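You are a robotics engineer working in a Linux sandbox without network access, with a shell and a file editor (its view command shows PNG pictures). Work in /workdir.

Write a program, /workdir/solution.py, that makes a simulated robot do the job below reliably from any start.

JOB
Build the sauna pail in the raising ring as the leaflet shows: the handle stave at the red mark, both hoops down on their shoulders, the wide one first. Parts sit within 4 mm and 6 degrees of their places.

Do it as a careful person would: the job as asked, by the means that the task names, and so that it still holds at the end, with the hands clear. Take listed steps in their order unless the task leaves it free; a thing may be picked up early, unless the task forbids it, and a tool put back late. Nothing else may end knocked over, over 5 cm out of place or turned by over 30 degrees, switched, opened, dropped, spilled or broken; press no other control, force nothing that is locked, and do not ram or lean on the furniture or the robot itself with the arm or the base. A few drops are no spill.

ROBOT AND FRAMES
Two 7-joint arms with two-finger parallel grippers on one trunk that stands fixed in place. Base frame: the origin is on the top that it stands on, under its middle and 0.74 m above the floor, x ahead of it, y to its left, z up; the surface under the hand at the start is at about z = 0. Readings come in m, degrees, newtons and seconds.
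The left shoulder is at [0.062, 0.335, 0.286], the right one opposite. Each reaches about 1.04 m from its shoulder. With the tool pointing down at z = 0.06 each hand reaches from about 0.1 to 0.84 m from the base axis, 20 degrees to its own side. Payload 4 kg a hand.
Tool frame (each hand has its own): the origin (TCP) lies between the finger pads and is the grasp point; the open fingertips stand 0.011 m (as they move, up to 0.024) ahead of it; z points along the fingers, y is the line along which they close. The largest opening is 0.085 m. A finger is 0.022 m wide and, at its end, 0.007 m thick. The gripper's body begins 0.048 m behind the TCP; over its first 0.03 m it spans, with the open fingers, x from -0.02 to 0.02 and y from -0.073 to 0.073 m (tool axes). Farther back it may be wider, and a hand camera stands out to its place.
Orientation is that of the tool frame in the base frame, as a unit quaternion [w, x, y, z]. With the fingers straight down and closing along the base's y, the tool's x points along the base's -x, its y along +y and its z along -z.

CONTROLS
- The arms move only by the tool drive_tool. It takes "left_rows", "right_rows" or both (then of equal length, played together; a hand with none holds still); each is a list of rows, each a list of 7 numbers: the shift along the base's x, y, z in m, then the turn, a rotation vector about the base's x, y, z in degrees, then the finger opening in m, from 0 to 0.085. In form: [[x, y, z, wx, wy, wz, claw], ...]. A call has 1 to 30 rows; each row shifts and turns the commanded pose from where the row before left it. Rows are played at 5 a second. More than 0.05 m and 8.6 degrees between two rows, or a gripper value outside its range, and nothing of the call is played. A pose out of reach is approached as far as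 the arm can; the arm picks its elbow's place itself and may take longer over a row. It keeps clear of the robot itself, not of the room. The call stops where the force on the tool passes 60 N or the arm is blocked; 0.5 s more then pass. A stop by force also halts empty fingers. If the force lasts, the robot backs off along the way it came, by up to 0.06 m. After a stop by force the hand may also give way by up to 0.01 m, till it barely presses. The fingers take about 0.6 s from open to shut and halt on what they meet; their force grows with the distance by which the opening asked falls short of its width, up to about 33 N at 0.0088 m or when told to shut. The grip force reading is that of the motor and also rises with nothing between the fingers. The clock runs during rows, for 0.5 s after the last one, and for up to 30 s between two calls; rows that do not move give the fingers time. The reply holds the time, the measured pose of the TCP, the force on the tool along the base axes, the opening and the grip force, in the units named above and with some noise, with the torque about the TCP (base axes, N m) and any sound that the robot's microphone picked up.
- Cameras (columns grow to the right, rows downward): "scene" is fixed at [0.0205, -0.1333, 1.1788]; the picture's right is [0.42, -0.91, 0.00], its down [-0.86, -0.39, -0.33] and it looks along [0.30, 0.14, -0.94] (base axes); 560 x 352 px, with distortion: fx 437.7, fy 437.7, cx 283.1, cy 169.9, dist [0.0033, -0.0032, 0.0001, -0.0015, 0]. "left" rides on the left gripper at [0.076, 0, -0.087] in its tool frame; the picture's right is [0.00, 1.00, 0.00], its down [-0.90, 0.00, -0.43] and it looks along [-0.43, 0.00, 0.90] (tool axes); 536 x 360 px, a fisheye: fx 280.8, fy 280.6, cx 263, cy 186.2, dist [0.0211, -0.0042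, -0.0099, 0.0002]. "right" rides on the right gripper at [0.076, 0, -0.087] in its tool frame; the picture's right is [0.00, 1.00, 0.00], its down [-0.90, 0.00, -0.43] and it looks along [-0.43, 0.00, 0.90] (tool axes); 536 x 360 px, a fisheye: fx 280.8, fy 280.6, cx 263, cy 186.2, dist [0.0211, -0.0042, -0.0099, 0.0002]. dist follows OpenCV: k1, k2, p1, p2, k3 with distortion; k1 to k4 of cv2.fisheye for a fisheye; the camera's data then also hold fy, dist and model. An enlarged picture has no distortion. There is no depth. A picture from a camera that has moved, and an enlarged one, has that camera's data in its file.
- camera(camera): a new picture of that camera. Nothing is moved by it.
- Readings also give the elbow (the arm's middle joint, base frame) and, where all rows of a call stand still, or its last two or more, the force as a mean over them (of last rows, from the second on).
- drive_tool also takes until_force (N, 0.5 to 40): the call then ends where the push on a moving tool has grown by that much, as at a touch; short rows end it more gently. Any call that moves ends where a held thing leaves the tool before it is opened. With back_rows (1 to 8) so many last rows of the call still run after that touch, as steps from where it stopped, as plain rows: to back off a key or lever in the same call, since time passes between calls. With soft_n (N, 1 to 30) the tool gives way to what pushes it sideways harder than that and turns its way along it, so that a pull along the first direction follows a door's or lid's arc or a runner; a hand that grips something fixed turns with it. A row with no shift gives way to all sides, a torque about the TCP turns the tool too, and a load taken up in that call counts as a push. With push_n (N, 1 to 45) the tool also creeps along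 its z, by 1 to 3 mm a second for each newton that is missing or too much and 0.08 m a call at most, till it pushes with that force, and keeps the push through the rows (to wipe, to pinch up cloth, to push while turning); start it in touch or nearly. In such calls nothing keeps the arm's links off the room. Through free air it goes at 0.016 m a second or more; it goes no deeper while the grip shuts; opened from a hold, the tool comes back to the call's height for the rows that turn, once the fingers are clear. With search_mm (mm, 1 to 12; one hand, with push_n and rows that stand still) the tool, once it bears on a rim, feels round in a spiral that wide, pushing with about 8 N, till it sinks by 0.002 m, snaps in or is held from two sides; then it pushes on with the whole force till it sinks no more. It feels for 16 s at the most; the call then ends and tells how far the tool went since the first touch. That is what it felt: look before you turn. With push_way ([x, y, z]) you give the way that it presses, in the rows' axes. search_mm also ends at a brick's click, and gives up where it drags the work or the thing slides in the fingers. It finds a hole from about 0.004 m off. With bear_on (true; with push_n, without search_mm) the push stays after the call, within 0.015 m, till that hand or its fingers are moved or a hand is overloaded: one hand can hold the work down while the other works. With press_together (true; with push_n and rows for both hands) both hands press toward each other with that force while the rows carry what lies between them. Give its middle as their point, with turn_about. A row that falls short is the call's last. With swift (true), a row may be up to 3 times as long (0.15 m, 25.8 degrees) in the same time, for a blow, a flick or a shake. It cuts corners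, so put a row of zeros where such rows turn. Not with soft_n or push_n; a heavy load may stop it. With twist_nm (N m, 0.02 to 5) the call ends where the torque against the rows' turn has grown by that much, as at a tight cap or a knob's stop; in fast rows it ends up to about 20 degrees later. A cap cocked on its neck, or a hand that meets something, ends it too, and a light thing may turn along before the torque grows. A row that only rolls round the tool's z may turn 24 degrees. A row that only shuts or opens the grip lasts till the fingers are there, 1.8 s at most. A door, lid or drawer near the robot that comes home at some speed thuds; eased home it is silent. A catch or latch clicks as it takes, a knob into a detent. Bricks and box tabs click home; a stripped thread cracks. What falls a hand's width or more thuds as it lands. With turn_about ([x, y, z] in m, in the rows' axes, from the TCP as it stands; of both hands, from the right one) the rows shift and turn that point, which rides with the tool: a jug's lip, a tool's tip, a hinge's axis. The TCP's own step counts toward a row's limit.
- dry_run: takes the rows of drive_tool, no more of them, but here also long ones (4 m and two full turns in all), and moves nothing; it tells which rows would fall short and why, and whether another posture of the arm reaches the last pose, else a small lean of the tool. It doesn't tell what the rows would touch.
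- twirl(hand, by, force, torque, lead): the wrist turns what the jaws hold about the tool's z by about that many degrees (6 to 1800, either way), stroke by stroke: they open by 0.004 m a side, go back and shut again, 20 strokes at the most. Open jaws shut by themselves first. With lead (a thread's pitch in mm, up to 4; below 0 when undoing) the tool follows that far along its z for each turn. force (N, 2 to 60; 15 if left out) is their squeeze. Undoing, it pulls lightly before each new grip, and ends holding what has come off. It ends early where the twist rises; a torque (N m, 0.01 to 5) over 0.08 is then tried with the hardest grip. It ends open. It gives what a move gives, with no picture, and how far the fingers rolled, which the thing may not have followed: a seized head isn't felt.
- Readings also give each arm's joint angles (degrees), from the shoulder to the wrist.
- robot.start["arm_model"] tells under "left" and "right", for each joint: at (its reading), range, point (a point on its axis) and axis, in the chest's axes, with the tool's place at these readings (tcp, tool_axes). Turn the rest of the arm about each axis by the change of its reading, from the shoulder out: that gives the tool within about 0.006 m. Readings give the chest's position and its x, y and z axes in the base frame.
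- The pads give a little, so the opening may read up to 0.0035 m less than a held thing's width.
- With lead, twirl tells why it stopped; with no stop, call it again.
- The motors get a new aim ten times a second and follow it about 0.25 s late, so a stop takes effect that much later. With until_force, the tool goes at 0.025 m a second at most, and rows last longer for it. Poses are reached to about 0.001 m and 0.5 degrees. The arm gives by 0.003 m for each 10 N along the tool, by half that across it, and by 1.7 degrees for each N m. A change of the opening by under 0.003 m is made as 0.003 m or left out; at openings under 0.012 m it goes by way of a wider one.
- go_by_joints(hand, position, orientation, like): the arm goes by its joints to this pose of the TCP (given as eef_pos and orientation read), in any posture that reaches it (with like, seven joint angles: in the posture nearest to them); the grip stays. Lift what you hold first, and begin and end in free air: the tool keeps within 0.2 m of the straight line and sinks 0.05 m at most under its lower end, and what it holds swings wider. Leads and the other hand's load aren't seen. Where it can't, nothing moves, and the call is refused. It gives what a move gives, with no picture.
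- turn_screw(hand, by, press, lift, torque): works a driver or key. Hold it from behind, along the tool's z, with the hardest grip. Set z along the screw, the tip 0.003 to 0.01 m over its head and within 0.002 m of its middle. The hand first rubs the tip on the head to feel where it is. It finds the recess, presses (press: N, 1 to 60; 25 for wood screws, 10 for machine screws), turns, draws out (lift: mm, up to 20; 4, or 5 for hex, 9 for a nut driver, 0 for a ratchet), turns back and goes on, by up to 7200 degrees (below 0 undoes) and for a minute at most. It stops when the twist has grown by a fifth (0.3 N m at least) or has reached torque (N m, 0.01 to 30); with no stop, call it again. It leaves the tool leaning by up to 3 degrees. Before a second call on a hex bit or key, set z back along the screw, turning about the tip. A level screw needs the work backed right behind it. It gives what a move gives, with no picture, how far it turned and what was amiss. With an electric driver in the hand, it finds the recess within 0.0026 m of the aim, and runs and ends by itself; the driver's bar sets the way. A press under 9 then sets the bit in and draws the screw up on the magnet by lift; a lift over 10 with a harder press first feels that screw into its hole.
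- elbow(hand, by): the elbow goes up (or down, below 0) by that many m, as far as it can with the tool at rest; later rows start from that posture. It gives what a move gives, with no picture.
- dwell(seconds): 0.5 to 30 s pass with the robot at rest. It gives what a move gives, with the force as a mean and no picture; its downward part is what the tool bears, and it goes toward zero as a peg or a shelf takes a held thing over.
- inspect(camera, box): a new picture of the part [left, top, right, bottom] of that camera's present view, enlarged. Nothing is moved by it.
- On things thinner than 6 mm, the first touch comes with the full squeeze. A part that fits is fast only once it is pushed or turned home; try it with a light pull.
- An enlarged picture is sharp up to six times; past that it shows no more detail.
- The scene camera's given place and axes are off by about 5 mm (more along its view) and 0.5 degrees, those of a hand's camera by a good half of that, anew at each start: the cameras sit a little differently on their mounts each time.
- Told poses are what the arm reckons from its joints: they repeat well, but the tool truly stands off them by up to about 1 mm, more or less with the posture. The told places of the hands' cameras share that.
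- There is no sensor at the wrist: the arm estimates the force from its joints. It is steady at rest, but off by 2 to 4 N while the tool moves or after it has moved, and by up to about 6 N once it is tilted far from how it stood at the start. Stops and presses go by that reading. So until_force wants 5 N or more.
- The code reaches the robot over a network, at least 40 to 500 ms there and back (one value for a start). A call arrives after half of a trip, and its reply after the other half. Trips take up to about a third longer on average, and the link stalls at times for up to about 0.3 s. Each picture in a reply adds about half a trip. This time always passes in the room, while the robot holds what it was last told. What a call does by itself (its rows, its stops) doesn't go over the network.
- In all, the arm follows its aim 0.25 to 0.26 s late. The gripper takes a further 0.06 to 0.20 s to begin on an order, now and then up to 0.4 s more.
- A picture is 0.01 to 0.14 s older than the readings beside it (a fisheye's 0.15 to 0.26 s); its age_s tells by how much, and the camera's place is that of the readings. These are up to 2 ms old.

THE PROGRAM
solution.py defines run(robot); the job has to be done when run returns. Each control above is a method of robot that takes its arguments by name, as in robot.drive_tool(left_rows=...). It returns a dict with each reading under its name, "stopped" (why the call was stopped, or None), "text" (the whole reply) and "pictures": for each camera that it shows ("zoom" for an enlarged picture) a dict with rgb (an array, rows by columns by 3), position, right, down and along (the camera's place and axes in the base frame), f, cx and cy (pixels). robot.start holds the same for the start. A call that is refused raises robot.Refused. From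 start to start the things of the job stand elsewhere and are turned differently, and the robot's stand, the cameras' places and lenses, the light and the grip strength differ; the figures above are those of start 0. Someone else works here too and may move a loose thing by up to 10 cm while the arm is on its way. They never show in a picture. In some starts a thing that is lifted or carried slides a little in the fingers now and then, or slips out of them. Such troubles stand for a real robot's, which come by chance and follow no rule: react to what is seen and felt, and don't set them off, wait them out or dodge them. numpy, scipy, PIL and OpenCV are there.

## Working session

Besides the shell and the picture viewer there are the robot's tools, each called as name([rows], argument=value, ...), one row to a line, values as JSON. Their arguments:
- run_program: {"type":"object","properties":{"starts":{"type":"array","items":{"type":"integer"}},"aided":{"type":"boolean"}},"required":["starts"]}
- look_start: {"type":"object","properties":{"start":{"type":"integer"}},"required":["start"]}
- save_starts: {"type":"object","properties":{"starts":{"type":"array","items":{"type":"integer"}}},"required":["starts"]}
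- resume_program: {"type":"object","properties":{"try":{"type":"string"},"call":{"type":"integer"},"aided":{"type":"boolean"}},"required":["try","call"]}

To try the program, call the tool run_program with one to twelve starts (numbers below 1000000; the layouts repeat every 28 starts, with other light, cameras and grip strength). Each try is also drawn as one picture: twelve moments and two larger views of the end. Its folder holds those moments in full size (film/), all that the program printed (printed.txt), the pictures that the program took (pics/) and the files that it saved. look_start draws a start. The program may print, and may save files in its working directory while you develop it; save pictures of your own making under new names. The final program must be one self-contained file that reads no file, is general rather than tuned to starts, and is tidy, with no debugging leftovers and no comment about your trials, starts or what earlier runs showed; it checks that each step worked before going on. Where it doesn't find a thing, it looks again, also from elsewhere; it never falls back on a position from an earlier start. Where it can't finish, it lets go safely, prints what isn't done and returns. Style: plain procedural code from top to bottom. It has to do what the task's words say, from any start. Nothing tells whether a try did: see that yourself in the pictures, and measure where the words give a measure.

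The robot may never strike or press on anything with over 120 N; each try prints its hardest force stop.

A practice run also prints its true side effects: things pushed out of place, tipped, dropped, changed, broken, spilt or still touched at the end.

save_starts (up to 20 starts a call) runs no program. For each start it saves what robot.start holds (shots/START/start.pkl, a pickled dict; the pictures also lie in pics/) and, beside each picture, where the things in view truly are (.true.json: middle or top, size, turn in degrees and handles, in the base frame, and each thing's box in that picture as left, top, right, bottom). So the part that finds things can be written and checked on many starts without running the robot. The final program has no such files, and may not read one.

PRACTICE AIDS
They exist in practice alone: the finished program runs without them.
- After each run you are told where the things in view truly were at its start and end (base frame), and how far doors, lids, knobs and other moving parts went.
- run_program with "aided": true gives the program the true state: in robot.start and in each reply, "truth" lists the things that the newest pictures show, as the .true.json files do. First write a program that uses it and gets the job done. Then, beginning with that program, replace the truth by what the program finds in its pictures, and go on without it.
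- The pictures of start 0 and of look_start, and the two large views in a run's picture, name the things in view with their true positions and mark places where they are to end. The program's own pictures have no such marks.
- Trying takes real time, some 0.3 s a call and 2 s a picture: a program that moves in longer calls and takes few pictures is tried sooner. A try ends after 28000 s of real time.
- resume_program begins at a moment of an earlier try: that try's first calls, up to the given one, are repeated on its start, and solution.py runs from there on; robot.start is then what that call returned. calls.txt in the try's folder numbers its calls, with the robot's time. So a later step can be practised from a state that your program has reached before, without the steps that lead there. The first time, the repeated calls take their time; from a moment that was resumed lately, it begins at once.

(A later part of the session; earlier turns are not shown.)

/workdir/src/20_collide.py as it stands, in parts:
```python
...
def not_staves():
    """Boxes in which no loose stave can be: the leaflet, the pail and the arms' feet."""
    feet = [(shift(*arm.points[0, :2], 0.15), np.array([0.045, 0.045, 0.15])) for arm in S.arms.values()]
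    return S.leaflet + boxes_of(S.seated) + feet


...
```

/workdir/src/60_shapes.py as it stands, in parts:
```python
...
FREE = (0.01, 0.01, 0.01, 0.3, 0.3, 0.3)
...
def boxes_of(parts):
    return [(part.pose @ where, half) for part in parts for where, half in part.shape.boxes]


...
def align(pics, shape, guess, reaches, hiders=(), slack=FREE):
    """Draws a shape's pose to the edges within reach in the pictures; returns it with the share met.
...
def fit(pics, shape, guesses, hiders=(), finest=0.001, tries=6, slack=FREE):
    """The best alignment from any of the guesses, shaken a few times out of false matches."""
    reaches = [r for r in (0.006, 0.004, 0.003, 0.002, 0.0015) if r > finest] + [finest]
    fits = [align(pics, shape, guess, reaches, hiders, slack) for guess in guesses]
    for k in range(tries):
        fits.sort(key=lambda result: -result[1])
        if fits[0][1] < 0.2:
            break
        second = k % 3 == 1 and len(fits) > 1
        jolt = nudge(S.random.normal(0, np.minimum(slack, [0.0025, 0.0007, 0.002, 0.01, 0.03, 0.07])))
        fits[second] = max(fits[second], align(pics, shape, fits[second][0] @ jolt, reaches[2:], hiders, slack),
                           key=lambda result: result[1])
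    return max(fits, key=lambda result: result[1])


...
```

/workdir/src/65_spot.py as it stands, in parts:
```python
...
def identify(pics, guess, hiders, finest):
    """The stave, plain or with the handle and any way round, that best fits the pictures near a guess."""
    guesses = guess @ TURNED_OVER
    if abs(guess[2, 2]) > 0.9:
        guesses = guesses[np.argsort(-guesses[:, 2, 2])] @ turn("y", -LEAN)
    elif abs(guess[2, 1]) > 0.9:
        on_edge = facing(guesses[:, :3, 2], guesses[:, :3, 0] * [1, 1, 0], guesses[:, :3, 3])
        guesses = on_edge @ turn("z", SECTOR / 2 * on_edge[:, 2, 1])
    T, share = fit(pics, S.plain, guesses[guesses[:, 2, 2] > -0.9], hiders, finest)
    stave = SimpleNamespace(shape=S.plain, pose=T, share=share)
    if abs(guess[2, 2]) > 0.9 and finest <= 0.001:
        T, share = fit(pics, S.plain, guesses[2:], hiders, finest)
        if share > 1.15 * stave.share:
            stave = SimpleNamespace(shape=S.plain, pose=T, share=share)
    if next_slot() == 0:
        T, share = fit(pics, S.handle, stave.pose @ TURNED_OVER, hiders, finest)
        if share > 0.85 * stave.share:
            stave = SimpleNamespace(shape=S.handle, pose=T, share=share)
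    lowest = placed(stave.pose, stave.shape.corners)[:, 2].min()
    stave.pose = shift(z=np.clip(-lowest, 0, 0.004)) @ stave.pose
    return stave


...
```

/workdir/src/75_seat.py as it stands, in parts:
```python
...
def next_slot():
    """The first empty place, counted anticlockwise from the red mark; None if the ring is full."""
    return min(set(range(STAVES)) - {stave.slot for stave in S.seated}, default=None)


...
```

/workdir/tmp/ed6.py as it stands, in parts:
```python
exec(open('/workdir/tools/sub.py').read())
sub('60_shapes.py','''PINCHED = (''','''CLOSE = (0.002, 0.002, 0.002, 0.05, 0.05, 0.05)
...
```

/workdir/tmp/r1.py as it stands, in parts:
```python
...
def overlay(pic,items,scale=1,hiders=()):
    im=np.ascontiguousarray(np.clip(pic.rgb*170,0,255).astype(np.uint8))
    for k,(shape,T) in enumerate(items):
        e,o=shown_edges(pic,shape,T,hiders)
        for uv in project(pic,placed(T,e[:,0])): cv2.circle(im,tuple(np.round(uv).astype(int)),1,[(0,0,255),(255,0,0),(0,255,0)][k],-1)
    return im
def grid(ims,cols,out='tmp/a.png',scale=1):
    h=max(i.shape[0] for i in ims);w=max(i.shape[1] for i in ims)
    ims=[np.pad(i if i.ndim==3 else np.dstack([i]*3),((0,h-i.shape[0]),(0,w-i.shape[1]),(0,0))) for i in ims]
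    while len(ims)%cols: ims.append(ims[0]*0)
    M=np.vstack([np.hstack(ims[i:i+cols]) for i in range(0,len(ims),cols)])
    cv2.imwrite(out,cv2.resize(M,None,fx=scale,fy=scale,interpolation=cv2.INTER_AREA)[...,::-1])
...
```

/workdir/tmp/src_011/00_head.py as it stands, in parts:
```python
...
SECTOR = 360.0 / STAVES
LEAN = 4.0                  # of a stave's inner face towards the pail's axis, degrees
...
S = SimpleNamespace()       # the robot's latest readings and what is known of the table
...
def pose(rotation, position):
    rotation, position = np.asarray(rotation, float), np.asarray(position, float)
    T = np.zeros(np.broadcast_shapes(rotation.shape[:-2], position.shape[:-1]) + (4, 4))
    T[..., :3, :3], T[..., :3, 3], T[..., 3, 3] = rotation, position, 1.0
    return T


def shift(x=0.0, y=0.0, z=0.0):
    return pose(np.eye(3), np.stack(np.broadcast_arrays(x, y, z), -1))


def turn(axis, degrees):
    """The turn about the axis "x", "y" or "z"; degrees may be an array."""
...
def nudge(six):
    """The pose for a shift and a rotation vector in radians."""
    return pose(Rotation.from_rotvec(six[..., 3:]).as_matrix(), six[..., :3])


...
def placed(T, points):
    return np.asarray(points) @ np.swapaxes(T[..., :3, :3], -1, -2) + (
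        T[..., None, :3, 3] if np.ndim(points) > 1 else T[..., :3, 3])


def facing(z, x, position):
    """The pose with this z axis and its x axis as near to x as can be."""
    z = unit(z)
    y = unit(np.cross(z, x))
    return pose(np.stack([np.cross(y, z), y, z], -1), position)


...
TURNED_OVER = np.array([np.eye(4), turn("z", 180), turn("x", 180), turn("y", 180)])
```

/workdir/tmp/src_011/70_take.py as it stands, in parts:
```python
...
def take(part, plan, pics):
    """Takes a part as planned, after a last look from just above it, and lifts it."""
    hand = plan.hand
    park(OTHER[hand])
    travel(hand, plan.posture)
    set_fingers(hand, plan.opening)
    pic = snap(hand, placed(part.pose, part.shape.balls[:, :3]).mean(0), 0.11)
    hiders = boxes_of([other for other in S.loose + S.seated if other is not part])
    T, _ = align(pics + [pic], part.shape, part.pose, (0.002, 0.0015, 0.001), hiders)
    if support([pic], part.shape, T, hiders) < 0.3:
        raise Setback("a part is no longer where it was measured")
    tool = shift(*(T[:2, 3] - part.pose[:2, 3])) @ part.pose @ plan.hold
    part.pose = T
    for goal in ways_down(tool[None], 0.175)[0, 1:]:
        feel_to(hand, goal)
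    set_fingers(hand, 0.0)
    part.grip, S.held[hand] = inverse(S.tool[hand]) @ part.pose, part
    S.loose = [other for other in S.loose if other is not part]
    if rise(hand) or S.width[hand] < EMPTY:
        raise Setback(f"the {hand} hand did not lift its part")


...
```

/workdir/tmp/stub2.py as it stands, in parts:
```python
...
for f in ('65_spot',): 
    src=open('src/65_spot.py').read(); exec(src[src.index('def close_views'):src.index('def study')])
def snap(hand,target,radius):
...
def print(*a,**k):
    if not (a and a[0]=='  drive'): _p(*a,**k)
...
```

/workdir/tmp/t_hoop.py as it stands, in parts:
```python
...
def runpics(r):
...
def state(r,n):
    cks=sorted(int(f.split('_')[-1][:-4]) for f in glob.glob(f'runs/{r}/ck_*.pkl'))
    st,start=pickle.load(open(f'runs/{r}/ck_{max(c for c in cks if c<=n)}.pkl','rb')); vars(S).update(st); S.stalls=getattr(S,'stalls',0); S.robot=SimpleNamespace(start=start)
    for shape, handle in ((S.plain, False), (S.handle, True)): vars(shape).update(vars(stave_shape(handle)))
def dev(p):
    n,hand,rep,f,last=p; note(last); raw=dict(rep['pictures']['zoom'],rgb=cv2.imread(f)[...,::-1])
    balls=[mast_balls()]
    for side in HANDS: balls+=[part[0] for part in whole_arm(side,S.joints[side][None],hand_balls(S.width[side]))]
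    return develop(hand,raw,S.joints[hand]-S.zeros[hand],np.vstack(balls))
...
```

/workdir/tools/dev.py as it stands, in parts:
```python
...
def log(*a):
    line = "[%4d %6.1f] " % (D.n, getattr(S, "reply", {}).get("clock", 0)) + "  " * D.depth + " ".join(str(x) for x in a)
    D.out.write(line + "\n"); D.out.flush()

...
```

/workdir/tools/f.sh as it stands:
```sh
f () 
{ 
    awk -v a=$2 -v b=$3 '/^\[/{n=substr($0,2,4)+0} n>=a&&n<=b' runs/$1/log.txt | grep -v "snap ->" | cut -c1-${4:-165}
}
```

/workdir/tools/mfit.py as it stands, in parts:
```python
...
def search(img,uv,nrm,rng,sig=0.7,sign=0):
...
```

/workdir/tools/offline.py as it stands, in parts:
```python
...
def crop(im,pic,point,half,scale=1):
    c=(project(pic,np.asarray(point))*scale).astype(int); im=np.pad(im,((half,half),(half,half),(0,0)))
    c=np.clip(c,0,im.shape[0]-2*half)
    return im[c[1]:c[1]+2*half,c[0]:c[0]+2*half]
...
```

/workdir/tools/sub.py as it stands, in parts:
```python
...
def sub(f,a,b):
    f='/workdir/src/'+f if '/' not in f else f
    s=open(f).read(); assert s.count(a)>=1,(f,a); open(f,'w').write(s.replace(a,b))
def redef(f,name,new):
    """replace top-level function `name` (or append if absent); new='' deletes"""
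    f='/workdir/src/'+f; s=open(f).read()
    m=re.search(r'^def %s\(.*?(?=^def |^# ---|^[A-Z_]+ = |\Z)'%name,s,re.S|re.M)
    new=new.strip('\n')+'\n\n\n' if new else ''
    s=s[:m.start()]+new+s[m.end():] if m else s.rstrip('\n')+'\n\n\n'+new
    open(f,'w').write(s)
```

```bash
cd /workdir && export OMP_NUM_THREADS=1 && cat > tmp/t_id.py <<'E'
exec(open('tmp/t_hoop.py').read())
cases=[('011_start29',319),('011_start29',392),('011_start29',421),('011_start31',150),('011_start41',149),('011_start66',160)]
import re
ims=[]
for r,n in cases:
    P=runpics(r); state(r,n); L=[l for l in open(f'runs/{r}/log.txt') if l.startswith('[%4d'%n) and 'study ->' in l][0]
    p=np.array(re.search(r'\[([^\[]*?)\] z',L)[1].split(),float)
    stave=min(S.loose,key=lambda s:np.linalg.norm(s.pose[:3,3]-p))
    pics=[dev(q) for q in P if q[0]<=n][-2:]; last=[dev(q) for q in P if q[0]>n][:1]
    hiders=not_staves()+boxes_of([o for o in S.loose if o is not stave])
    tr=[t for t in [q for q in P if q[0]<=n][-1][2]['truth'] if 'stave' in t['name']]; t=min(tr,key=lambda t:np.linalg.norm(np.array(t['centre'])-p))
    print(r,n,'prior',stave.pose[:3,3],stave.pose[:3,0],stave.pose[:3,2],stave.share,'truth',t['centre'])
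    g=stave.pose@TURNED_OVER; g=g[np.argsort(-g[:,2,2])]@turn('y',-LEAN)
    for k in range(2):
        T,sh=fit(pics,S.plain,g[k:k+1],hiders); print('   ',k,T[:3,3],T[:3,0],T[:3,2],'%.2f'%sh)
        up=facing([0,0,1],g[k,:3,0],np.r_[t['centre'][:2],0.0655])@turn('y',-LEAN)
        T2,sh=fit(pics,S.plain,[up],hiders); print('     from truth',T2[:3,3],T2[:3,0],T2[:3,2],'%.2f'%sh)
    s=identify(pics,stave.pose,hiders,0.001); print('   id',s.pose[:3,3],s.share)
    ims+=[crop(overlay(q,[(S.plain,s.pose)],1,hiders),q,s.pose[:3,3],150) for q in pics]
grid(ims,4)
E
python3 tmp/t_id.py
```

```text
011_start29 319 prior [0.237  0.4949 0.0694] [0.012  0.9976 0.0678] [ 0.0001 -0.0678  0.9977] 0.4979947858328294 truth [0.235, 0.5, 0.066]
    0 [0.2369 0.4954 0.0806] [-0.0088  0.9872  0.159 ] [ 0.0053 -0.1589  0.9873] 0.43
     from truth [0.2368 0.4995 0.066 ] [-0.0077  0.9996  0.0286] [-0.0002 -0.0286  0.9996] 0.45
    1 [0.2375 0.4937 0.0658] [-0.0525 -0.9985  0.0147] [-0.0229  0.0159  0.9996] 0.36
     from truth [0.237  0.4986 0.0656] [ 0.0759 -0.9922  0.0988] [-0.0182  0.0977  0.9951] 0.32
   id [0.237  0.4997 0.0734] 0.4369034691807424
011_start29 392 prior [ 0.2347 -0.1897  0.0646] [ 0.0129 -0.998   0.0614] [-0.0036  0.0613  0.9981] 0.5914181487205312 truth [0.235, -0.189, 0.066]
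    0 [ 0.2351 -0.1895  0.0647] [ 0.0009 -0.9984  0.0559] [0.0004 0.0559 0.9984] 0.66
     from truth [ 0.2351 -0.1894  0.0647] [ 0.0008 -0.9985  0.0546] [0.0005 0.0546 0.9985] 0.66
    1 [ 0.235  -0.1927  0.0619] [-0.0018  0.9899 -0.1417] [0.0003 0.1417 0.9899] 0.47
     from truth [ 0.2348 -0.1931  0.0805] [0.1102 0.9939 0.0024] [ 0.0069 -0.0032  1.    ] 0.39
   id [ 0.2352 -0.1925  0.0652] 0.46792961047748466
011_start29 421 prior [0.2363 0.5004 0.0649] [0.0014 0.9979 0.064 ] [-0.01   -0.064   0.9979] 0.6303481085963387 truth [0.235, 0.5, 0.066]
    0 [0.2364 0.5046 0.0667] [0.0003 0.9929 0.1188] [ 0.0238 -0.1188  0.9926] 0.38
     from truth [0.2373 0.4992 0.066 ] [0.0089 0.9997 0.0224] [ 0.0042 -0.0224  0.9997] 0.49
    1 [0.2354 0.5026 0.0652] [ 0.1648 -0.9768 -0.1368] [-0.0018 -0.139   0.9903] 0.34
     from truth [0.236  0.4985 0.0692] [-0.01   -0.9963  0.0856] [-0.0101  0.0857  0.9963] 0.31
   id [0.2364 0.5046 0.0667] 0.3836627547861406
011_start31 150 prior [ 0.3347 -0.3466  0.0641] [ 0.0078 -0.9985  0.0535] [0.0067 0.0536 0.9985] 0.529223561899222 truth [0.335, -0.347, 0.066]
    0 [ 0.3351 -0.3511  0.0652] [ 0.0013 -0.9915  0.1299] [-0.0178  0.1298  0.9914] 0.38
     from truth [ 0.3352 -0.3511  0.0652] [ 0.002  -0.9915  0.1302] [-0.0195  0.1302  0.9913] 0.38
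    1 [ 0.3352 -0.3504  0.0698] [-0.1257  0.9876 -0.0942] [-0.0039  0.0944  0.9955] 0.35
     from truth [ 0.335  -0.3501  0.0731] [-0.0538  0.9971 -0.0544] [-0.0046  0.0542  0.9985] 0.35
   id [ 0.335  -0.3488  0.0689] 0.38933549347199786
011_start41 149 prior [0.2343 0.453  0.0644] [-0.0145  0.9981  0.0591] [-0.0001 -0.0591  0.9983] 0.5675970153146096 truth [0.235, 0.454, 0.066]
    0 [0.2349 0.4537 0.0656] [0.0104 0.9983 0.0567] [ 0.0008 -0.0567  0.9984] 0.47
     from truth [0.235  0.4548 0.0703] [0.0288 0.9906 0.1335] [-0.0046 -0.1334  0.9911] 0.47
    1 [0.2343 0.4507 0.0713] [ 0.0004 -0.9999  0.0119] [0.0103 0.0119 0.9999] 0.38
     from truth [0.2343 0.4516 0.0666] [ 0.0032 -0.9976  0.0688] [0.0149 0.0688 0.9975] 0.35
   id [0.2351 0.4577 0.0658] 0.44852255225800436
011_start66 160 prior [0.3344 0.3491 0.065 ] [-0.007   0.9992  0.039 ] [-0.0053 -0.0391  0.9992] 0.5362314382570005 truth [0.335, 0.35, 0.066]
    0 [0.3346 0.3485 0.065 ] [0.0042 0.9996 0.0275] [ 0.0033 -0.0276  0.9996] 0.65
     from truth [0.3345 0.3541 0.0655] [0.0104 0.9919 0.1267] [ 0.0051 -0.1267  0.9919] 0.45
    1 [0.3347 0.353  0.0766] [-0.0235 -0.9996 -0.0122] [ 0.0059 -0.0124  0.9999] 0.40
     from truth [0.3354 0.3456 0.0669] [-0.0285 -0.9921  0.1221] [-0.015   0.1226  0.9923] 0.35
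   id [0.3345 0.3541 0.0655] 0.44964575947066954
```

```bash
cd /workdir && export OMP_NUM_THREADS=1 && cat tools/sub.py && python3 - <<'E'
exec(open('tools/sub.py').read())
sub('src/65_spot.py','''        guesses = guesses[np.argsort(-guesses[:, 2, 2])] @ turn("y", -LEAN)
''','''        upright = facing(guesses[:, :3, 2] * [0, 0, 1], guesses[:, :3, 0], guesses[:, :3, 3]) @ turn("y", -LEAN)
        guesses = np.vstack([guesses[:1], upright])
''')
sub('src/65_spot.py','''        T, share = fit(pics, S.plain, guesses[2:], hiders, finest)
''','''        T, share = fit(pics, S.plain, guesses[guesses[:, 2, 2] < 0], hiders, finest)
''')
sub('src/60_shapes.py','''    fits = [align(pics, shape, guess, reaches, hiders, slack) for guess in guesses]
''','''    fits = [align(pics, shape, guess, reaches, hiders, slack) for guess in guesses]
    fits.append(align(pics, shape, guesses[0], reaches[3:], hiders, slack))
''')
E
cat > tmp/t_id2.py <<'E'
exec(open('tmp/t_hoop.py').read())
import re
for r in sys.argv[1:]:
  P=runpics(r)
  for L in open(f'runs/{r}/log.txt'):
    if 'study ->' not in L: continue
    n=int(L[1:5]); state(r,n)
    m=re.search(r'\[([^\[]*?)\] z(\S+)> (\S+) truth',L); p=np.array(m[1].split(),float)
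    if float(m[2])<0.9 or not S.loose: continue
    stave=min(S.loose,key=lambda s:np.linalg.norm(s.pose[:3,3]-p))
    if np.linalg.norm(stave.pose[:3,3]-p)>0.03: continue
    pics=[dev(q) for q in [q for q in P if q[0]<=n][-2:]]
    hiders=not_staves()+boxes_of([o for o in S.loose if o is not stave])
    tr=[t for t in [q for q in P if q[0]<=n][-1][2]['truth'] if 'stave' in t['name']]; t=min(tr,key=lambda t:np.linalg.norm(np.array(t['centre'])-p))
    s=identify(pics,stave.pose,hiders,0.001); c=placed(s.pose,[0,0,0.036*(s.shape is S.handle)])
    print(r,n,'old',m[3],'new %.2f'%s.share,((t['centre']-c)*1000).round(0),'tilt %.1f'%np.degrees(np.arccos(s.pose[2,2])))
E
(python3 tmp/t_id2.py 011_start29 011_start31 > tmp/o1 &  python3 tmp/t_id2.py 011_start41 011_start66 > tmp/o2; wait); cat tmp/o1 tmp/o2
```

```text
import re
def sub(f,a,b):
    f='/workdir/src/'+f if '/' not in f else f
    s=open(f).read(); assert s.count(a)>=1,(f,a); open(f,'w').write(s.replace(a,b))
def redef(f,name,new):
    """replace top-level function `name` (or append if absent); new='' deletes"""
    f='/workdir/src/'+f; s=open(f).read()
    m=re.search(r'^def %s\(.*?(?=^def |^# ---|^[A-Z_]+ = |\Z)'%name,s,re.S|re.M)
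    new=new.strip('\n')+'\n\n\n' if new else ''
    s=s[:m.start()]+new+s[m.end():] if m else s.rstrip('\n')+'\n\n\n'+new
    open(f,'w').write(s)
011_start29 249 old 0.52 new 0.51 [-2.  3. -7.] tilt 4.2
011_start29 292 old 0.50 new 0.42 [ -2.   5. -16.] tilt 6.0
011_start29 319 old 0.43 new 0.44 [ -2.   7. -15.] tilt 6.3
011_start29 392 old 0.49 new 0.66 [-0.  0.  1.] tilt 3.1
011_start29 421 old 0.38 new 0.46 [-0. -3. -1.] tilt 5.7
011_start29 448 old 0.49 new 0.49 [-2.  4. -3.] tilt 4.3
011_start29 477 old 0.59 new 0.59 [ 0. -1.  2.] tilt 2.0
011_start29 503 old 0.55 new 0.55 [0. 0. 1.] tilt 2.6
011_start31 124 old 0.42 new 0.64 [ 0. -0.  0.] tilt 3.1
011_start31 150 old 0.38 new 0.44 [0. 0. 1.] tilt 3.5
011_start31 177 old 0.64 new 0.64 [0. 0. 2.] tilt 3.3
011_start31 203 old 0.67 new 0.67 [0. 0. 1.] tilt 3.3
011_start31 228 old 0.45 new 0.49 [-0.  2. -2.] tilt 2.5
011_start41 81 old 0.69 new 0.69 [1. 1. 1.] tilt 3.4
011_start41 122 old 0.61 new 0.59 [ 1. -0.  3.] tilt 3.7
011_start41 149 old 0.45 new 0.47 [0. 0. 0.] tilt 3.3
011_start41 184 old 0.64 new 0.65 [0. 2. 1.] tilt 1.5
011_start66 79 old 0.57 new 0.57 [0. 0. 1.] tilt 3.3
011_start66 107 old 0.53 new 0.59 [0. 0. 0.] tilt 3.4
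011_start66 135 old 0.60 new 0.60 [1. 0. 1.] tilt 3.5
011_start66 160 old 0.45 new 0.65 [0. 2. 1.] tilt 1.6
011_start66 187 old 0.44 new 0.50 [0. 1. 1.] tilt 1.5
```

```bash
cd /workdir && export OMP_NUM_THREADS=1 && sed -i "s/^cases=.*/cases=[('011_start29',292),('011_start29',319),('011_start31',150),('011_start66',187)]/" tmp/t_id.py && python3 tmp/t_id.py > /dev/null; . tools/f.sh; f 011_start29 288 325 170
```

```text
[ 292 1034.6] study -> <stave [0.237 0.45  0.069] z1.00> 0.50 truth pail stave [-2.  4. -3.] tilt 0 (mine 4) (3.2s)
[ 292 1034.6] take <stave [0.237 0.45  0.069] z1.00> <plan left open 0.026 cost 1.9 direct> [pic,pic]
[ 294 1040.9]   drive l [0. 0. 0.] [0. 0. 0.] claw 0.026  F [1.0, 0.7, 0.4] w 0.026 
[ 296 1042.2]   drive l [ -1.4   1.6 -29.7] [-0.1  0.  -0.1] claw 0.026 {'until_force': 15} F [0.7, 1.8, 0.3] w 0.026 
[ 297 1044.7]   drive l [ -6.2   2.4 -34. ] [-0.  -0.1  0.3] claw 0.026 {'until_force': 15} F [0.8, 1.1, 0.8] w 0.026 
[ 298 1046.8]   drive l [0. 0. 0.] [0. 0. 0.] claw 0.0  F [1.0, 1.3, 0.2] w 0.0097 
[ 299 1048.1]   drive l [  0.    0.  131.6] [0. 0. 0.] claw 0.0 {'until_force': 25} F [-0.6, 1.0, 0.8] w 0.0097 
[ 299 1054.2] seat left
[ 305 1063.8]   check_grip left [pic,pic] array [0.0000,0.0100,0.0100,0.3000]
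[ 305 1063.8]   check_grip -> 1.7 mm 1.0 deg truth pail stave [-1.  1.  1.] tilt 0 (mine 4) (0.4s)
[ 306 1063.8]   drive l [  -1.1   -0.7 -104.9] [ 0.3 -0.1  0.7] claw 0.0 {'until_force': 10} F [-1.0, 1.5, 0.5] w 0.0097 
[ 307 1071.6]   drive l [ -7.5 -14.2  -3.2] [-0.1 -0.3  0.3] claw 0.0 {'until_force': 10} F [0.9, 2.2, 0.8] w 0.0097 
[ 308 1073.3]   drive l [ -0.7  -0.4 -31.5] [-0.1 -0.4 -0.3] claw 0.0 {'until_force': 10} F [-1.3, 0.7, 5.3] w 0.0097 
[ 309 1075.6]   drive l [0. 0. 0.] [0. 0. 0.] claw 0.026  F [-0.6, 0.4, 0.8] w 0.0265 
[ 310 1077.3]   drive l [ 5.2 -5.6 39.3] [0. 0. 0.] claw 0.026 {'until_force': 20} F [-0.7, 1.6, -0.3] w 0.0265 
[ 311 1079.5]   drive l [ 0.  0. 50.] [0. 0. 0.] claw 0.026  F [-0.5, 0.2, 0.5] w 0.0265 
[ 313 1080.8]   stands <stave [0.248 0.25  0.07 ] z1.00> [pic,pic]
[ 313 1080.8]     stands 2 0.59 [-0.8 -0.   1.1 -0.   0.1 -0.4]
[ 313 1080.8]   stands -> True truth pail stave [0. 1. 1.] tilt 0 (mine 4) (0.0s)
[ 313 1080.8] CHECKPOINT seated 3 hoops 0
[ 313 1080.8] next_stave -> [<stave [0.237 0.495 0.069] z1.00>,<plan left open 0.026 cost 1.4 direct>] (0.6s)
[ 313 1080.8] study left <stave [0.237 0.495 0.069] z1.00>
[ 319 1104.5] study -> <stave [0.237 0.493 0.081] z0.99> 0.43 truth pail stave [ -2.   7. -15.] tilt 0 (mine 6) (2.4s)
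[ 319 1104.5] take <stave [0.237 0.493 0.081] z0.99> <plan left open 0.026 cost 1.5 direct> [pic,pic]
[ 321 1114.1]   drive l [0. 0. 0.] [0. 0. 0.] claw 0.026  F [0.8, -0.1, 0.1] w 0.0265 
[ 322 1115.2]   !!SETBACK in take a part is no longer where it was measured
[ 322 1115.2] free_hands
[ 322 1115.2] check_pail
```

View /workdir/tmp/a.png

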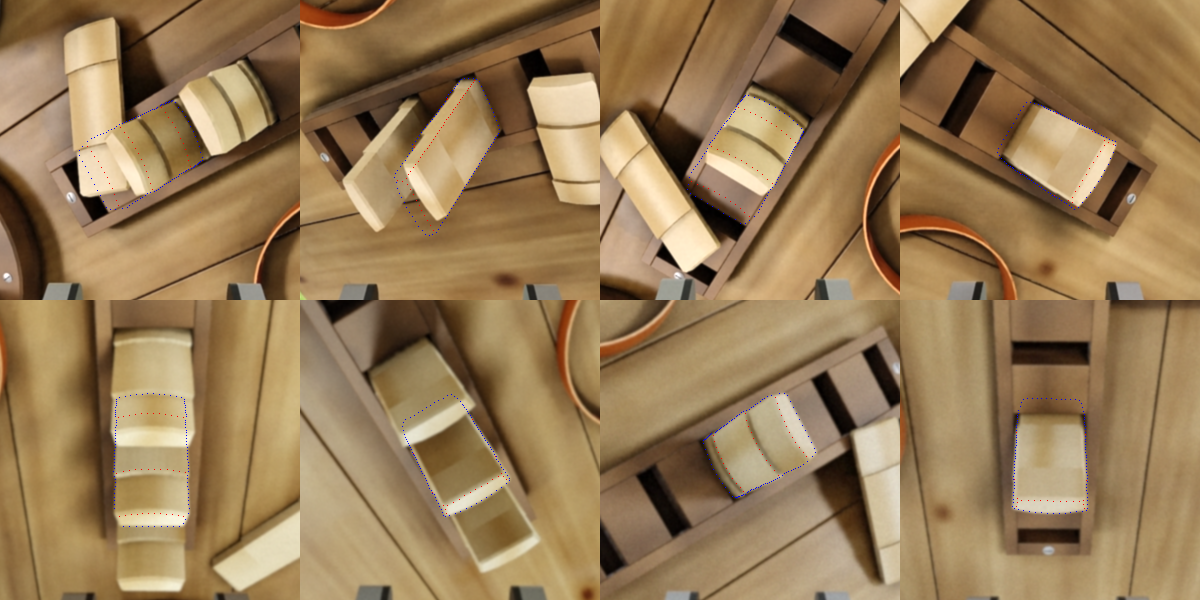

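```bash
cd /workdir && export OMP_NUM_THREADS=1 && python3 - <<'E'
exec(open('tools/sub.py').read())
sub('src/65_spot.py','''    guesses = guess @ TURNED_OVER
    if abs''','''    guesses, hiders = guess @ TURNED_OVER, hiders + boxes_of(S.racks.values())
    if abs''')
sub('src/70_take.py','''    hiders = boxes_of([other for other in S.loose + S.seated if other is not part])
''','''    hiders = boxes_of([other for other in [*S.loose, *S.seated, *S.racks.values()] if other is not part])
''')
E
sed -i 's/if float(m\[2\])<0.9 or not S.loose/if not S.loose/' tmp/t_id2.py
(python3 tmp/t_id2.py 011_start29 011_start31 011_start35 > tmp/o1 &  python3 tmp/t_id2.py 011_start41 011_start66 011_start37 > tmp/o2; wait); cat tmp/o1 tmp/o2 | cut -c10- | paste - - | column -t -s$'\t'
```

```text
bash: column: command not found
```

```bash
cd /workdir && cat tmp/o1 tmp/o2 | cut -c10- | sed 's/  */ /g' | paste - - -
```

```text
29 41 old 0.46 new 0.58 [-2. 1. -2.] tilt 90.6	29 74 old 0.52 new 0.52 [-2. -1. -3.] tilt 92.0	29 103 old 0.52 new 0.52 [-1. -0. 7.] tilt 90.5
29 114 old 0.52 new 0.53 [-1. 1. -1.] tilt 90.1	29 161 old 0.58 new 0.56 [-0. 0. -1.] tilt 92.0	29 199 old 0.55 new 0.54 [ 0. -1. -0.] tilt 91.5
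29 244 old 0.57 new 0.57 [-1. 2. -0.] tilt 91.1	29 249 old 0.52 new 0.54 [-2. 2. 0.] tilt 4.5	29 292 old 0.50 new 0.54 [-2. 4. -3.] tilt 4.0
29 319 old 0.43 new 0.44 [ -2. 1. -12.] tilt 10.8	29 346 old 0.42 new 0.42 [ 1. -1. -4.] tilt 90.5	29 392 old 0.49 new 0.73 [-0. 1. 1.] tilt 3.6
29 421 old 0.38 new 0.50 [-1. 0. -0.] tilt 1.7	29 448 old 0.49 new 0.54 [-2. 4. -3.] tilt 3.9	29 477 old 0.59 new 0.65 [ 0. -1. 2.] tilt 1.9
29 503 old 0.55 new 0.63 [ 0. -1. -2.] tilt 3.7	29 529 old 0.78 new 0.78 [-0. 0. -0.] tilt 91.3	29 567 old 0.67 new 0.65 [ 0. 1. -3.] tilt 90.8
29 609 old 0.79 new 0.79 [0. 0. 0.] tilt 69.5	29 645 old 0.58 new 0.54 [ 1. 1. -1.] tilt 90.7	29 684 old 0.79 new 0.79 [-1. 1. -0.] tilt 91.4
31 42 old 0.81 new 0.81 [0. 1. 1.] tilt 90.9	31 79 old 0.75 new 0.76 [ 1. 0. -0.] tilt 91.2	31 124 old 0.42 new 0.73 [ 0. -0. 0.] tilt 3.1
31 150 old 0.38 new 0.48 [ 0. -1. 1.] tilt 2.7	31 177 old 0.64 new 0.67 [-0. 0. 2.] tilt 3.3	31 203 old 0.67 new 0.75 [0. 0. 1.] tilt 3.3
31 228 old 0.45 new 0.67 [1. 0. 2.] tilt 3.3	31 256 old 0.67 new 0.67 [ 1. 1. -0.] tilt 91.0	31 293 old 0.79 new 0.79 [ 0. 1. -0.] tilt 91.4
31 331 old 0.84 new 0.84 [ 0. 1. -1.] tilt 90.8	31 370 old 0.69 new 0.70 [-1. 0. -0.] tilt 91.3	31 410 old 0.69 new 0.69 [ 1. -1. -0.] tilt 91.2
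31 445 old 0.41 new 0.41 [ 0. -1. -5.] tilt 89.3	31 479 old 0.72 new 0.72 [ 1. -0. -0.] tilt 91.1	35 42 old 0.79 new 0.79 [ 0. -0. -2.] tilt 91.0
35 79 old 0.80 new 0.80 [-0. 1. -0.] tilt 91.1	35 117 old 0.56 new 0.76 [0. 0. 0.] tilt 3.2	35 144 old 0.69 new 0.78 [0. 0. 1.] tilt 3.3
35 171 old 0.54 new 0.60 [0. 1. 1.] tilt 3.0	35 197 old 0.80 new 0.80 [ 0. 0. -0.] tilt 91.0	35 235 old 0.79 new 0.79 [-0. 0. 2.] tilt 89.8
35 279 old 0.84 new 0.84 [ 1. -0. -0.] tilt 91.2	35 317 old 0.71 new 0.74 [ 0. -0. -0.] tilt 91.1	35 359 old 0.46 new 0.47 [ 0. -0. -5.] tilt 91.3
35 397 old 0.36 new 0.37 [ 0. 2. -7.] tilt 91.2	35 433 old 0.43 new 0.43 [ 1. -1. -2.] tilt 87.5	35 444 old 0.85 new 0.85 [-0. -0. -0.] tilt 91.3
35 489 old 0.56 new 0.64 [ 1. -0. -1.] tilt 91.1	35 500 old 0.43 new 0.43 [ 0. -0. -5.] tilt 90.0	35 540 old 0.83 new 0.84 [ 1. 1. -0.] tilt 91.2
41 43 old 0.80 new 0.80 [0. 1. 2.] tilt 89.9	41 81 old 0.69 new 0.77 [1. 1. 1.] tilt 3.4	41 122 old 0.61 new 0.66 [ 1. -0. 3.] tilt 3.7
41 149 old 0.45 new 0.55 [0. 2. 1.] tilt 1.7	41 184 old 0.64 new 0.74 [0. 2. 0.] tilt 1.7	41 209 old 0.82 new 0.82 [-0. 0. -0.] tilt 91.0
41 246 old 0.73 new 0.73 [ 1. 0. -1.] tilt 91.2	41 291 old 0.81 new 0.81 [ 0. 1. -0.] tilt 91.2	41 329 old 0.81 new 0.81 [ 1. 0. -1.] tilt 90.9
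41 374 old 0.83 new 0.83 [ 1. -0. -0.] tilt 91.1	41 431 old 0.85 new 0.85 [ 1. 0. -0.] tilt 91.1	41 467 old 0.84 new 0.84 [ 1. 0. -0.] tilt 91.3
41 507 old 0.79 new 0.83 [-0. -0. -1.] tilt 91.1	41 519 old 0.53 new 0.43 [32. 5. -1.] tilt 90.7	41 554 old 0.82 new 0.84 [ 0. 1. -1.] tilt 90.9
41 566 old 0.52 new 0.51 [ 9. 2. -0.] tilt 90.5	41 600 old 0.82 new 0.84 [ 0. 1. -1.] tilt 90.9	41 612 old 0.54 new 0.53 [ 7. 2. -0.] tilt 90.5
41 647 old 0.81 new 0.82 [ 0. 1. -0.] tilt 90.8	41 659 old 0.61 new 0.80 [ 1. 0. -0.] tilt 90.7	41 670 old 0.45 new 0.52 [ 5. 0. -0.] tilt 90.6
41 704 old 0.83 new 0.84 [ 0. -0. -1.] tilt 90.9	41 716 old 0.82 new 0.46 [13. 2. -0.] tilt 90.4	41 727 old 0.61 new 0.47 [11. 1. -0.] tilt 90.5
41 738 old 0.50 new 0.52 [ 7. 1. -0.] tilt 90.5	41 771 old 0.83 new 0.84 [ 1. 0. -1.] tilt 90.9	41 783 old 0.53 new 0.53 [ 8. 1. -1.] tilt 90.6
41 816 old 0.85 new 0.85 [ 0. -0. -1.] tilt 90.9	66 42 old 0.72 new 0.72 [ 1. -0. -2.] tilt 90.8	66 79 old 0.57 new 0.65 [ 1. -1. -2.] tilt 4.0
66 107 old 0.53 new 0.64 [0. 0. 0.] tilt 3.4	66 135 old 0.60 new 0.69 [1. 0. 1.] tilt 3.4	66 160 old 0.45 new 0.74 [0. 1. 1.] tilt 1.7
66 187 old 0.44 new 0.58 [0. 1. 1.] tilt 1.7	66 212 old 0.76 new 0.76 [-0. 0. -0.] tilt 90.6	66 253 old 0.78 new 0.78 [ 1. -0. 0.] tilt 76.3
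66 291 old 0.67 new 0.66 [ 0. 0. -1.] tilt 72.1	66 332 old 0.63 new 0.63 [ 0. -0. -0.] tilt 91.2	66 372 old 0.79 new 0.79 [ 0. -0. -0.] tilt 91.3
66 413 old 0.39 new 0.39 [ 2. -0. -4.] tilt 90.4	66 485 old 0.87 new 0.87 [ 1. -0. -0.] tilt 91.2	37 42 old 0.84 new 0.84 [-1. -0. -2.] tilt 91.0
37 84 old 0.78 new 0.78 [-1. 0. -1.] tilt 91.2	37 122 old 0.57 new 0.75 [-1. 0. 1.] tilt 3.2	37 149 old 0.64 new 0.72 [-1. -0. 1.] tilt 3.4
37 174 old 0.54 new 0.75 [ 0. -0. 1.] tilt 3.1	37 200 old 0.60 new 0.59 [-0. -1. 0.] tilt 3.3	37 225 old 0.82 new 0.82 [-1. 0. -0.] tilt 91.4
37 263 old 0.84 new 0.84 [-0. -0. -1.] tilt 91.1	37 303 old 0.81 new 0.81 [-1. 0. -0.] tilt 91.1	37 342 old 0.76 new 0.77 [-1. 0. -0.] tilt 91.1
37 384 old 0.72 new 0.73 [-0. -0. -1.] tilt 90.8		
```

```bash
cd /workdir && export OMP_NUM_THREADS=1 && cat > tmp/t_id.py <<'E'
exec(open('tmp/t_hoop.py').read())
cases=[('011_start29',103),('011_start29',346),('011_start31',445),('011_start35',359),('011_start35',397),('011_start66',413)]
import re
ims=[]
for r,n in cases:
    P=runpics(r); state(r,n); L=[l for l in open(f'runs/{r}/log.txt') if l.startswith('[%4d'%n) and 'study ->' in l][0]
    p=np.array(re.search(r'\[([^\[]*?)\] z',L)[1].split(),float)
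    stave=min(S.loose,key=lambda s:np.linalg.norm(s.pose[:3,3]-p))
    pics=[dev(q) for q in [q for q in P if q[0]<=n][-2:]]
    hiders=not_staves()+boxes_of([o for o in S.loose if o is not stave])
    tr=[t for t in [q for q in P if q[0]<=n][-1][2]['truth'] if 'stave' in t['name']]; t=min(tr,key=lambda t:np.linalg.norm(np.array(t['centre'])-p))
    print(r,n,'prior',stave.pose[:3,3],stave.pose[:3,0],stave.pose[:3,2],'%.2f'%stave.share,'truth',t['centre'],t['tilt'])
    s=identify(pics,stave.pose,hiders,0.001); print('   id',s.pose[:3,3],s.pose[:3,0],'%.2f'%s.share, 'lowest',placed(s.pose,s.shape.corners)[:,2].min())
    for k,g in enumerate(stave.pose@TURNED_OVER):
        g=facing(g[:3,2]*[1,1,0],[0,0,np.sign(g[2,0])],g[:3,3])@turn('y',-1); g=shift(z=-placed(g,s.shape.corners)[:,2].min())@g
        T,sh=fit(pics,s.shape,[g],hiders); print('     flat',k,g[:3,3],T[:3,3],T[:3,0],'%.2f'%sh)
    ims+=[cv2.resize(crop(overlay(q,[(s.shape,s.pose)],2,hiders),q,s.pose[:3,3],200,2),(300,300)) for q in pics]
grid(ims,4)
E
python3 tmp/t_id.py
```

```text
011_start29 103 prior [0.3512 0.6466 0.0075] [-0.0068 -0.0597 -0.9982] [-0.9651  0.2619 -0.0091] 0.51 truth [0.315, 0.655, 0.005] 95
   id [ 0.3509  0.6456 -0.0015] [-0.0604 -0.1874  0.9804] 0.52 lowest -0.010633411961938677
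     flat 0 [0.3512 0.6466 0.0082] [0.3522 0.6472 0.0065] [ 0.0115 -0.0611 -0.9981] 0.51
     flat 1 [0.3512 0.6466 0.0066] [ 0.3508  0.6457 -0.006 ] [-0.051  -0.1806  0.9822] 0.53
     flat 2 [0.3512 0.6466 0.0082] [ 0.3546  0.6449 -0.0015] [ 0.1591 -0.0495 -0.986 ] 0.27
     flat 3 [0.3512 0.6466 0.0066] [0.3531 0.6474 0.0057] [ 0.0162 -0.0563  0.9983] 0.28
011_start29 346 prior [0.2461 0.0504 0.01  ] [ 0.1135 -0.2511 -0.9613] [-0.9325 -0.3608 -0.0158] 0.43 truth [0.247, 0.049, 0.007] 95
   id [0.2462 0.0501 0.011 ] [ 0.1318 -0.3236 -0.937 ] 0.42 lowest -0.0006915411687986595
     flat 0 [0.2461 0.0504 0.0082] [0.2475 0.0488 0.0067] [-0.0066  0.0734 -0.9973] 0.70
     flat 1 [0.2461 0.0504 0.0065] [0.2463 0.0503 0.0069] [-0.0838  0.153   0.9847] 0.41
     flat 2 [0.2461 0.0504 0.0082] [0.2469 0.0485 0.0062] [ 0.006   0.0657 -0.9978] 0.42
     flat 3 [0.2461 0.0504 0.0065] [0.2467 0.0505 0.0093] [-0.0235 -0.0375  0.999 ] 0.38
011_start31 445 prior [ 0.1476 -0.3419  0.0111] [-0.2747  0.0108  0.9615] [-0.0044 -0.9999  0.01  ] 0.41 truth [0.147, -0.342, 0.007] 95
   id [ 0.1467 -0.3412  0.0117] [-0.3061  0.0103  0.9519] 0.41 lowest 0.0
     flat 0 [ 0.1476 -0.3419  0.0065] [ 0.1467 -0.3412  0.0097] [-0.3048  0.0106  0.9524] 0.42
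     flat 1 [ 0.1476 -0.3419  0.0082] [ 0.1466 -0.341   0.0058] [-0.1011  0.0262 -0.9945] 0.69
     flat 2 [ 0.1476 -0.3419  0.0065] [ 0.1494 -0.341   0.0092] [ 0.0651 -0.0294  0.9974] 0.38
     flat 3 [ 0.1476 -0.3419  0.0082] [ 0.1467 -0.3414  0.0071] [-0.1576  0.0174 -0.9874] 0.39
011_start35 359 prior [0.2596 0.2747 0.0108] [ 0.3004 -0.0864 -0.9499] [-0.3125 -0.9499 -0.0125] 0.39 truth [0.262, 0.273, 0.007] 95
   id [0.2616 0.2733 0.0125] [-0.3481  0.0967  0.9325] 0.47 lowest 0.0
     flat 0 [0.2596 0.2747 0.0082] [0.2606 0.2742 0.0074] [ 0.3204 -0.0962 -0.9424] 0.44
     flat 1 [0.2596 0.2747 0.0065] [0.2616 0.2733 0.0094] [-0.3478  0.0964  0.9326] 0.46
     flat 2 [0.2596 0.2747 0.0082] [0.2619 0.2738 0.0057] [ 0.0105  0.1485 -0.9889] 0.41
     flat 3 [0.2596 0.2747 0.0065] [0.2604 0.274  0.0092] [-0.0446 -0.0191  0.9988] 0.43
011_start35 397 prior [ 0.2639 -0.3818  0.0099] [ 0.1574 -0.0812 -0.9842] [-0.2415 -0.9695  0.0414] 0.48 truth [0.265, -0.382, 0.007] 95
   id [ 0.2649 -0.3837  0.0138] [-0.5235  0.1305  0.842 ] 0.37 lowest -0.001073397771509844
     flat 0 [ 0.2639 -0.3818  0.0082] [ 0.2654 -0.3837  0.0084] [ 0.0449 -0.0458 -0.9979] 0.43
     flat 1 [ 0.2639 -0.3818  0.0065] [ 0.2656 -0.3843  0.0043] [0.1342 0.1015 0.9857] 0.35
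     flat 2 [ 0.2639 -0.3818  0.0082] [ 0.2656 -0.3832  0.0082] [ 0.0548 -0.0341 -0.9979] 0.77
     flat 3 [ 0.2639 -0.3818  0.0065] [ 0.2649 -0.3855  0.0044] [-0.0037  0.0223  0.9997] 0.43
011_start66 413 prior [ 0.266  -0.2249  0.0111] [-0.3868  0.0469  0.921 ] [-0.1479 -0.9889 -0.0118] 0.40 truth [0.267, -0.226, 0.007] 95
   id [ 0.2648 -0.2258  0.0107] [-0.2997  0.0364  0.9533] 0.39 lowest 0.0
     flat 0 [ 0.266  -0.2249  0.0065] [ 0.266  -0.2274  0.0032] [0.0433 0.0236 0.9988] 0.44
     flat 1 [ 0.266  -0.2249  0.0082] [ 0.2667 -0.2255  0.0068] [-0.0709  0.0333 -0.9969] 0.73
     flat 2 [ 0.266  -0.2249  0.0065] [ 0.265  -0.2252  0.007 ] [-0.3161  0.0181  0.9485] 0.37
     flat 3 [ 0.266  -0.2249  0.0082] [ 0.2661 -0.226   0.0069] [ 0.0856  0.1002 -0.9913] 0.39
```

View /workdir/tmp/a.png

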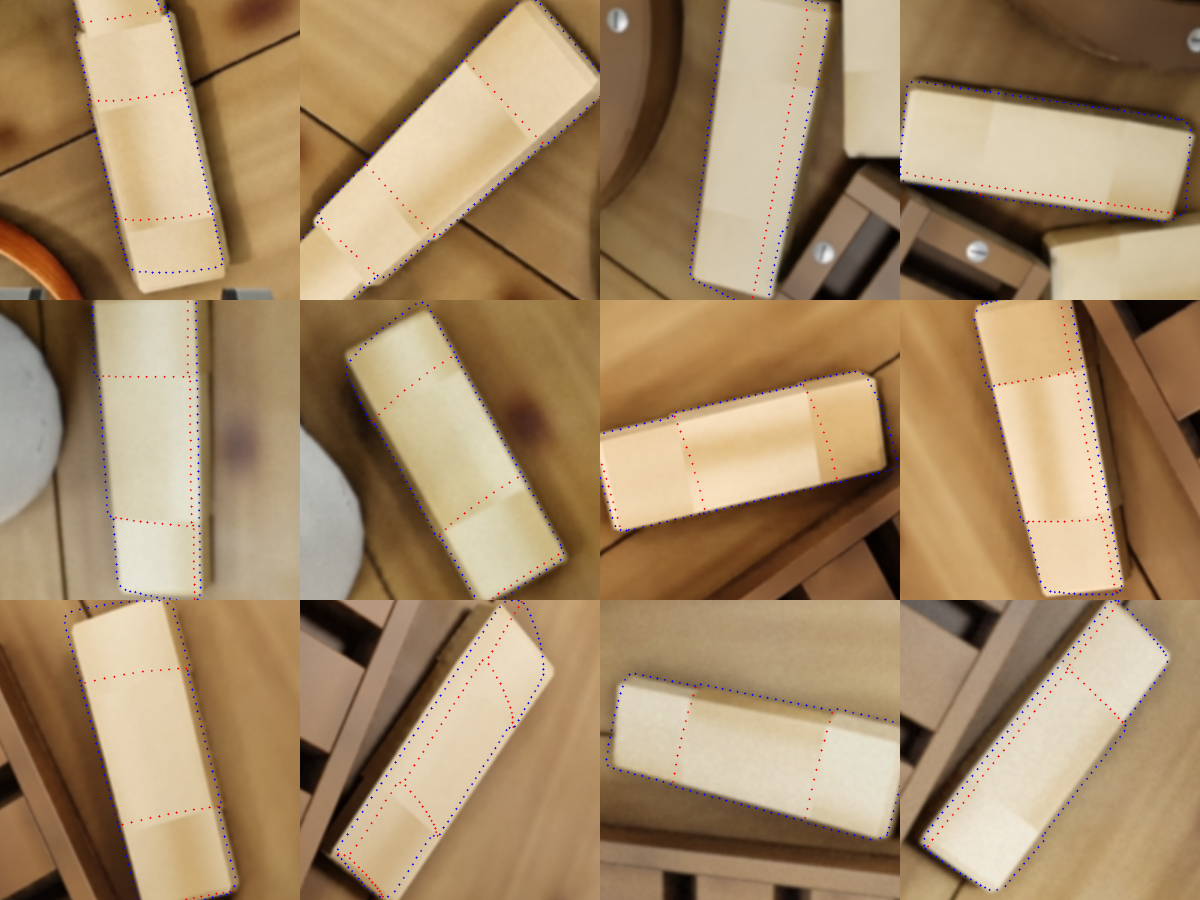

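```bash
cd /workdir && export OMP_NUM_THREADS=1 && python3 - <<'E'
exec(open('tools/sub.py').read())
redef('65_spot.py','identify','''
def rest_poses(guess):
    """A stave's guessed pose, and the poses near it in which it stands, lies on edge or lies flat."""
    guesses = guess @ TURNED_OVER
    x, z, position = guesses[:, :3, 0], guesses[:, :3, 2], guesses[:, :3, 3]
    if abs(guess[2, 2]) > 0.9:
        return np.vstack([guesses[:1], facing(z * [0, 0, 1], x, position) @ turn("y", -LEAN)])
    if abs(guess[2, 1]) > 0.9:
        on_edge = facing(z, x * [1, 1, 0], position)
        return on_edge @ turn("z", SECTOR / 2 * on_edge[:, 2, 1])
    flat = facing(z * [1, 1, 0], x * [0, 0, 1], position * [1, 1, 0] + [0, 0, 0.007])
    return np.vstack([guesses, flat]) if guess[2, 3] < 0.02 else guesses


def identify(pics, guess, hiders, finest):
    """The stave, plain or with the handle and any way round, that best fits the pictures near a guess."""
    guesses, hiders = rest_poses(guess), hiders + boxes_of(S.racks.values())
    on_its_head = guesses[:, 2, 2] < -0.9
    T, share = fit(pics, S.plain, guesses[~on_its_head], hiders, finest)
    stave = SimpleNamespace(shape=S.plain, pose=T, share=share)
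    if on_its_head.any() and finest <= 0.001:
        T, share = fit(pics, S.plain, guesses[on_its_head], hiders, finest)
        if share > 1.15 * stave.share:
            stave = SimpleNamespace(shape=S.plain, pose=T, share=share)
    if next_slot() == 0:
        T, share = fit(pics, S.handle, rest_poses(stave.pose), hiders, finest)
        if share > 0.85 * stave.share:
            stave = SimpleNamespace(shape=S.handle, pose=T, share=share)
    lowest = placed(stave.pose, stave.shape.corners)[:, 2].min()
    stave.pose = shift(z=np.clip(-lowest, 0, 0.004)) @ stave.pose
    return stave
''')
redef('60_shapes.py','fit','''
def fit(pics, shape, guesses, hiders=(), finest=0.001, tries=6, slack=FREE):
    """The best alignment from any of the guesses, shaken a few times out of false matches."""
    reaches = [r for r in (0.006, 0.004, 0.003, 0.002, 0.0015) if r > finest] + [finest]

    def merit(result):
        sunk = max(0, -0.003 - placed(result[0], shape.corners)[:, 2].min())
        return result[1] - 30 * sunk

    fits = [align(pics, shape, guess, reaches, hiders, slack) for guess in guesses]
    fits.append(align(pics, shape, guesses[0], reaches[3:], hiders, slack))
    for k in range(tries):
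        fits.sort(key=merit, reverse=True)
        if fits[0][1] < 0.2:
            break
        rank = (0, 1, 0, 2)[k % 4] % len(fits)
        jolt = nudge(S.random.normal(0, np.minimum(slack, [0.0025, 0.0007, 0.002, 0.01, 0.03, 0.07])))
        fits[rank] = max(fits[rank], align(pics, shape, fits[rank][0] @ jolt, reaches[2:], hiders, slack), key=merit)
    return max(fits, key=merit)
''')
E
(python3 tmp/t_id2.py 011_start29 011_start31 011_start35 > tmp/o1 &  python3 tmp/t_id2.py 011_start33 011_start66 011_start37 011_start36 > tmp/o2; wait); cat tmp/o1 tmp/o2 | cut -c10- | sed 's/  */ /g' | awk '$6<0.6' | paste - - -;  cat tmp/o1 tmp/o2 | wc -l
```

```text
29 41 old 0.46 new 0.58 [-2. 1. -2.] tilt 90.6	29 74 old 0.52 new 0.52 [-2. -1. -3.] tilt 92.1	29 103 old 0.52 new 0.47 [-1. -0. 1.] tilt 87.8
29 114 old 0.52 new 0.52 [-3. 1. -1.] tilt 90.5	29 161 old 0.58 new 0.56 [-0. 0. -1.] tilt 92.0	29 199 old 0.55 new 0.54 [ 0. -1. -0.] tilt 91.5
29 244 old 0.57 new 0.57 [-1. 2. -0.] tilt 91.1	29 249 old 0.52 new 0.54 [-2. 2. 0.] tilt 4.5	29 292 old 0.50 new 0.54 [-2. 4. -3.] tilt 4.0
29 319 old 0.43 new 0.44 [-1. -8. -8.] tilt 2.1	29 421 old 0.38 new 0.49 [-1. 0. -0.] tilt 1.7	29 448 old 0.49 new 0.54 [-2. 4. -3.] tilt 4.0
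29 645 old 0.58 new 0.54 [ 1. 1. -1.] tilt 90.7	31 150 old 0.38 new 0.48 [ 0. -0. 1.] tilt 2.9	35 359 old 0.46 new 0.46 [ 0. -0. -5.] tilt 91.1
66 187 old 0.44 new 0.58 [0. 1. 1.] tilt 1.7	66 413 old 0.39 new 0.40 [ 3. -1. -2.] tilt 88.6	37 200 old 0.60 new 0.59 [-0. -1. 0.] tilt 3.3
36 538 old 0.43 new 0.41 [-2. 0. -3.] tilt 86.1		
101
```

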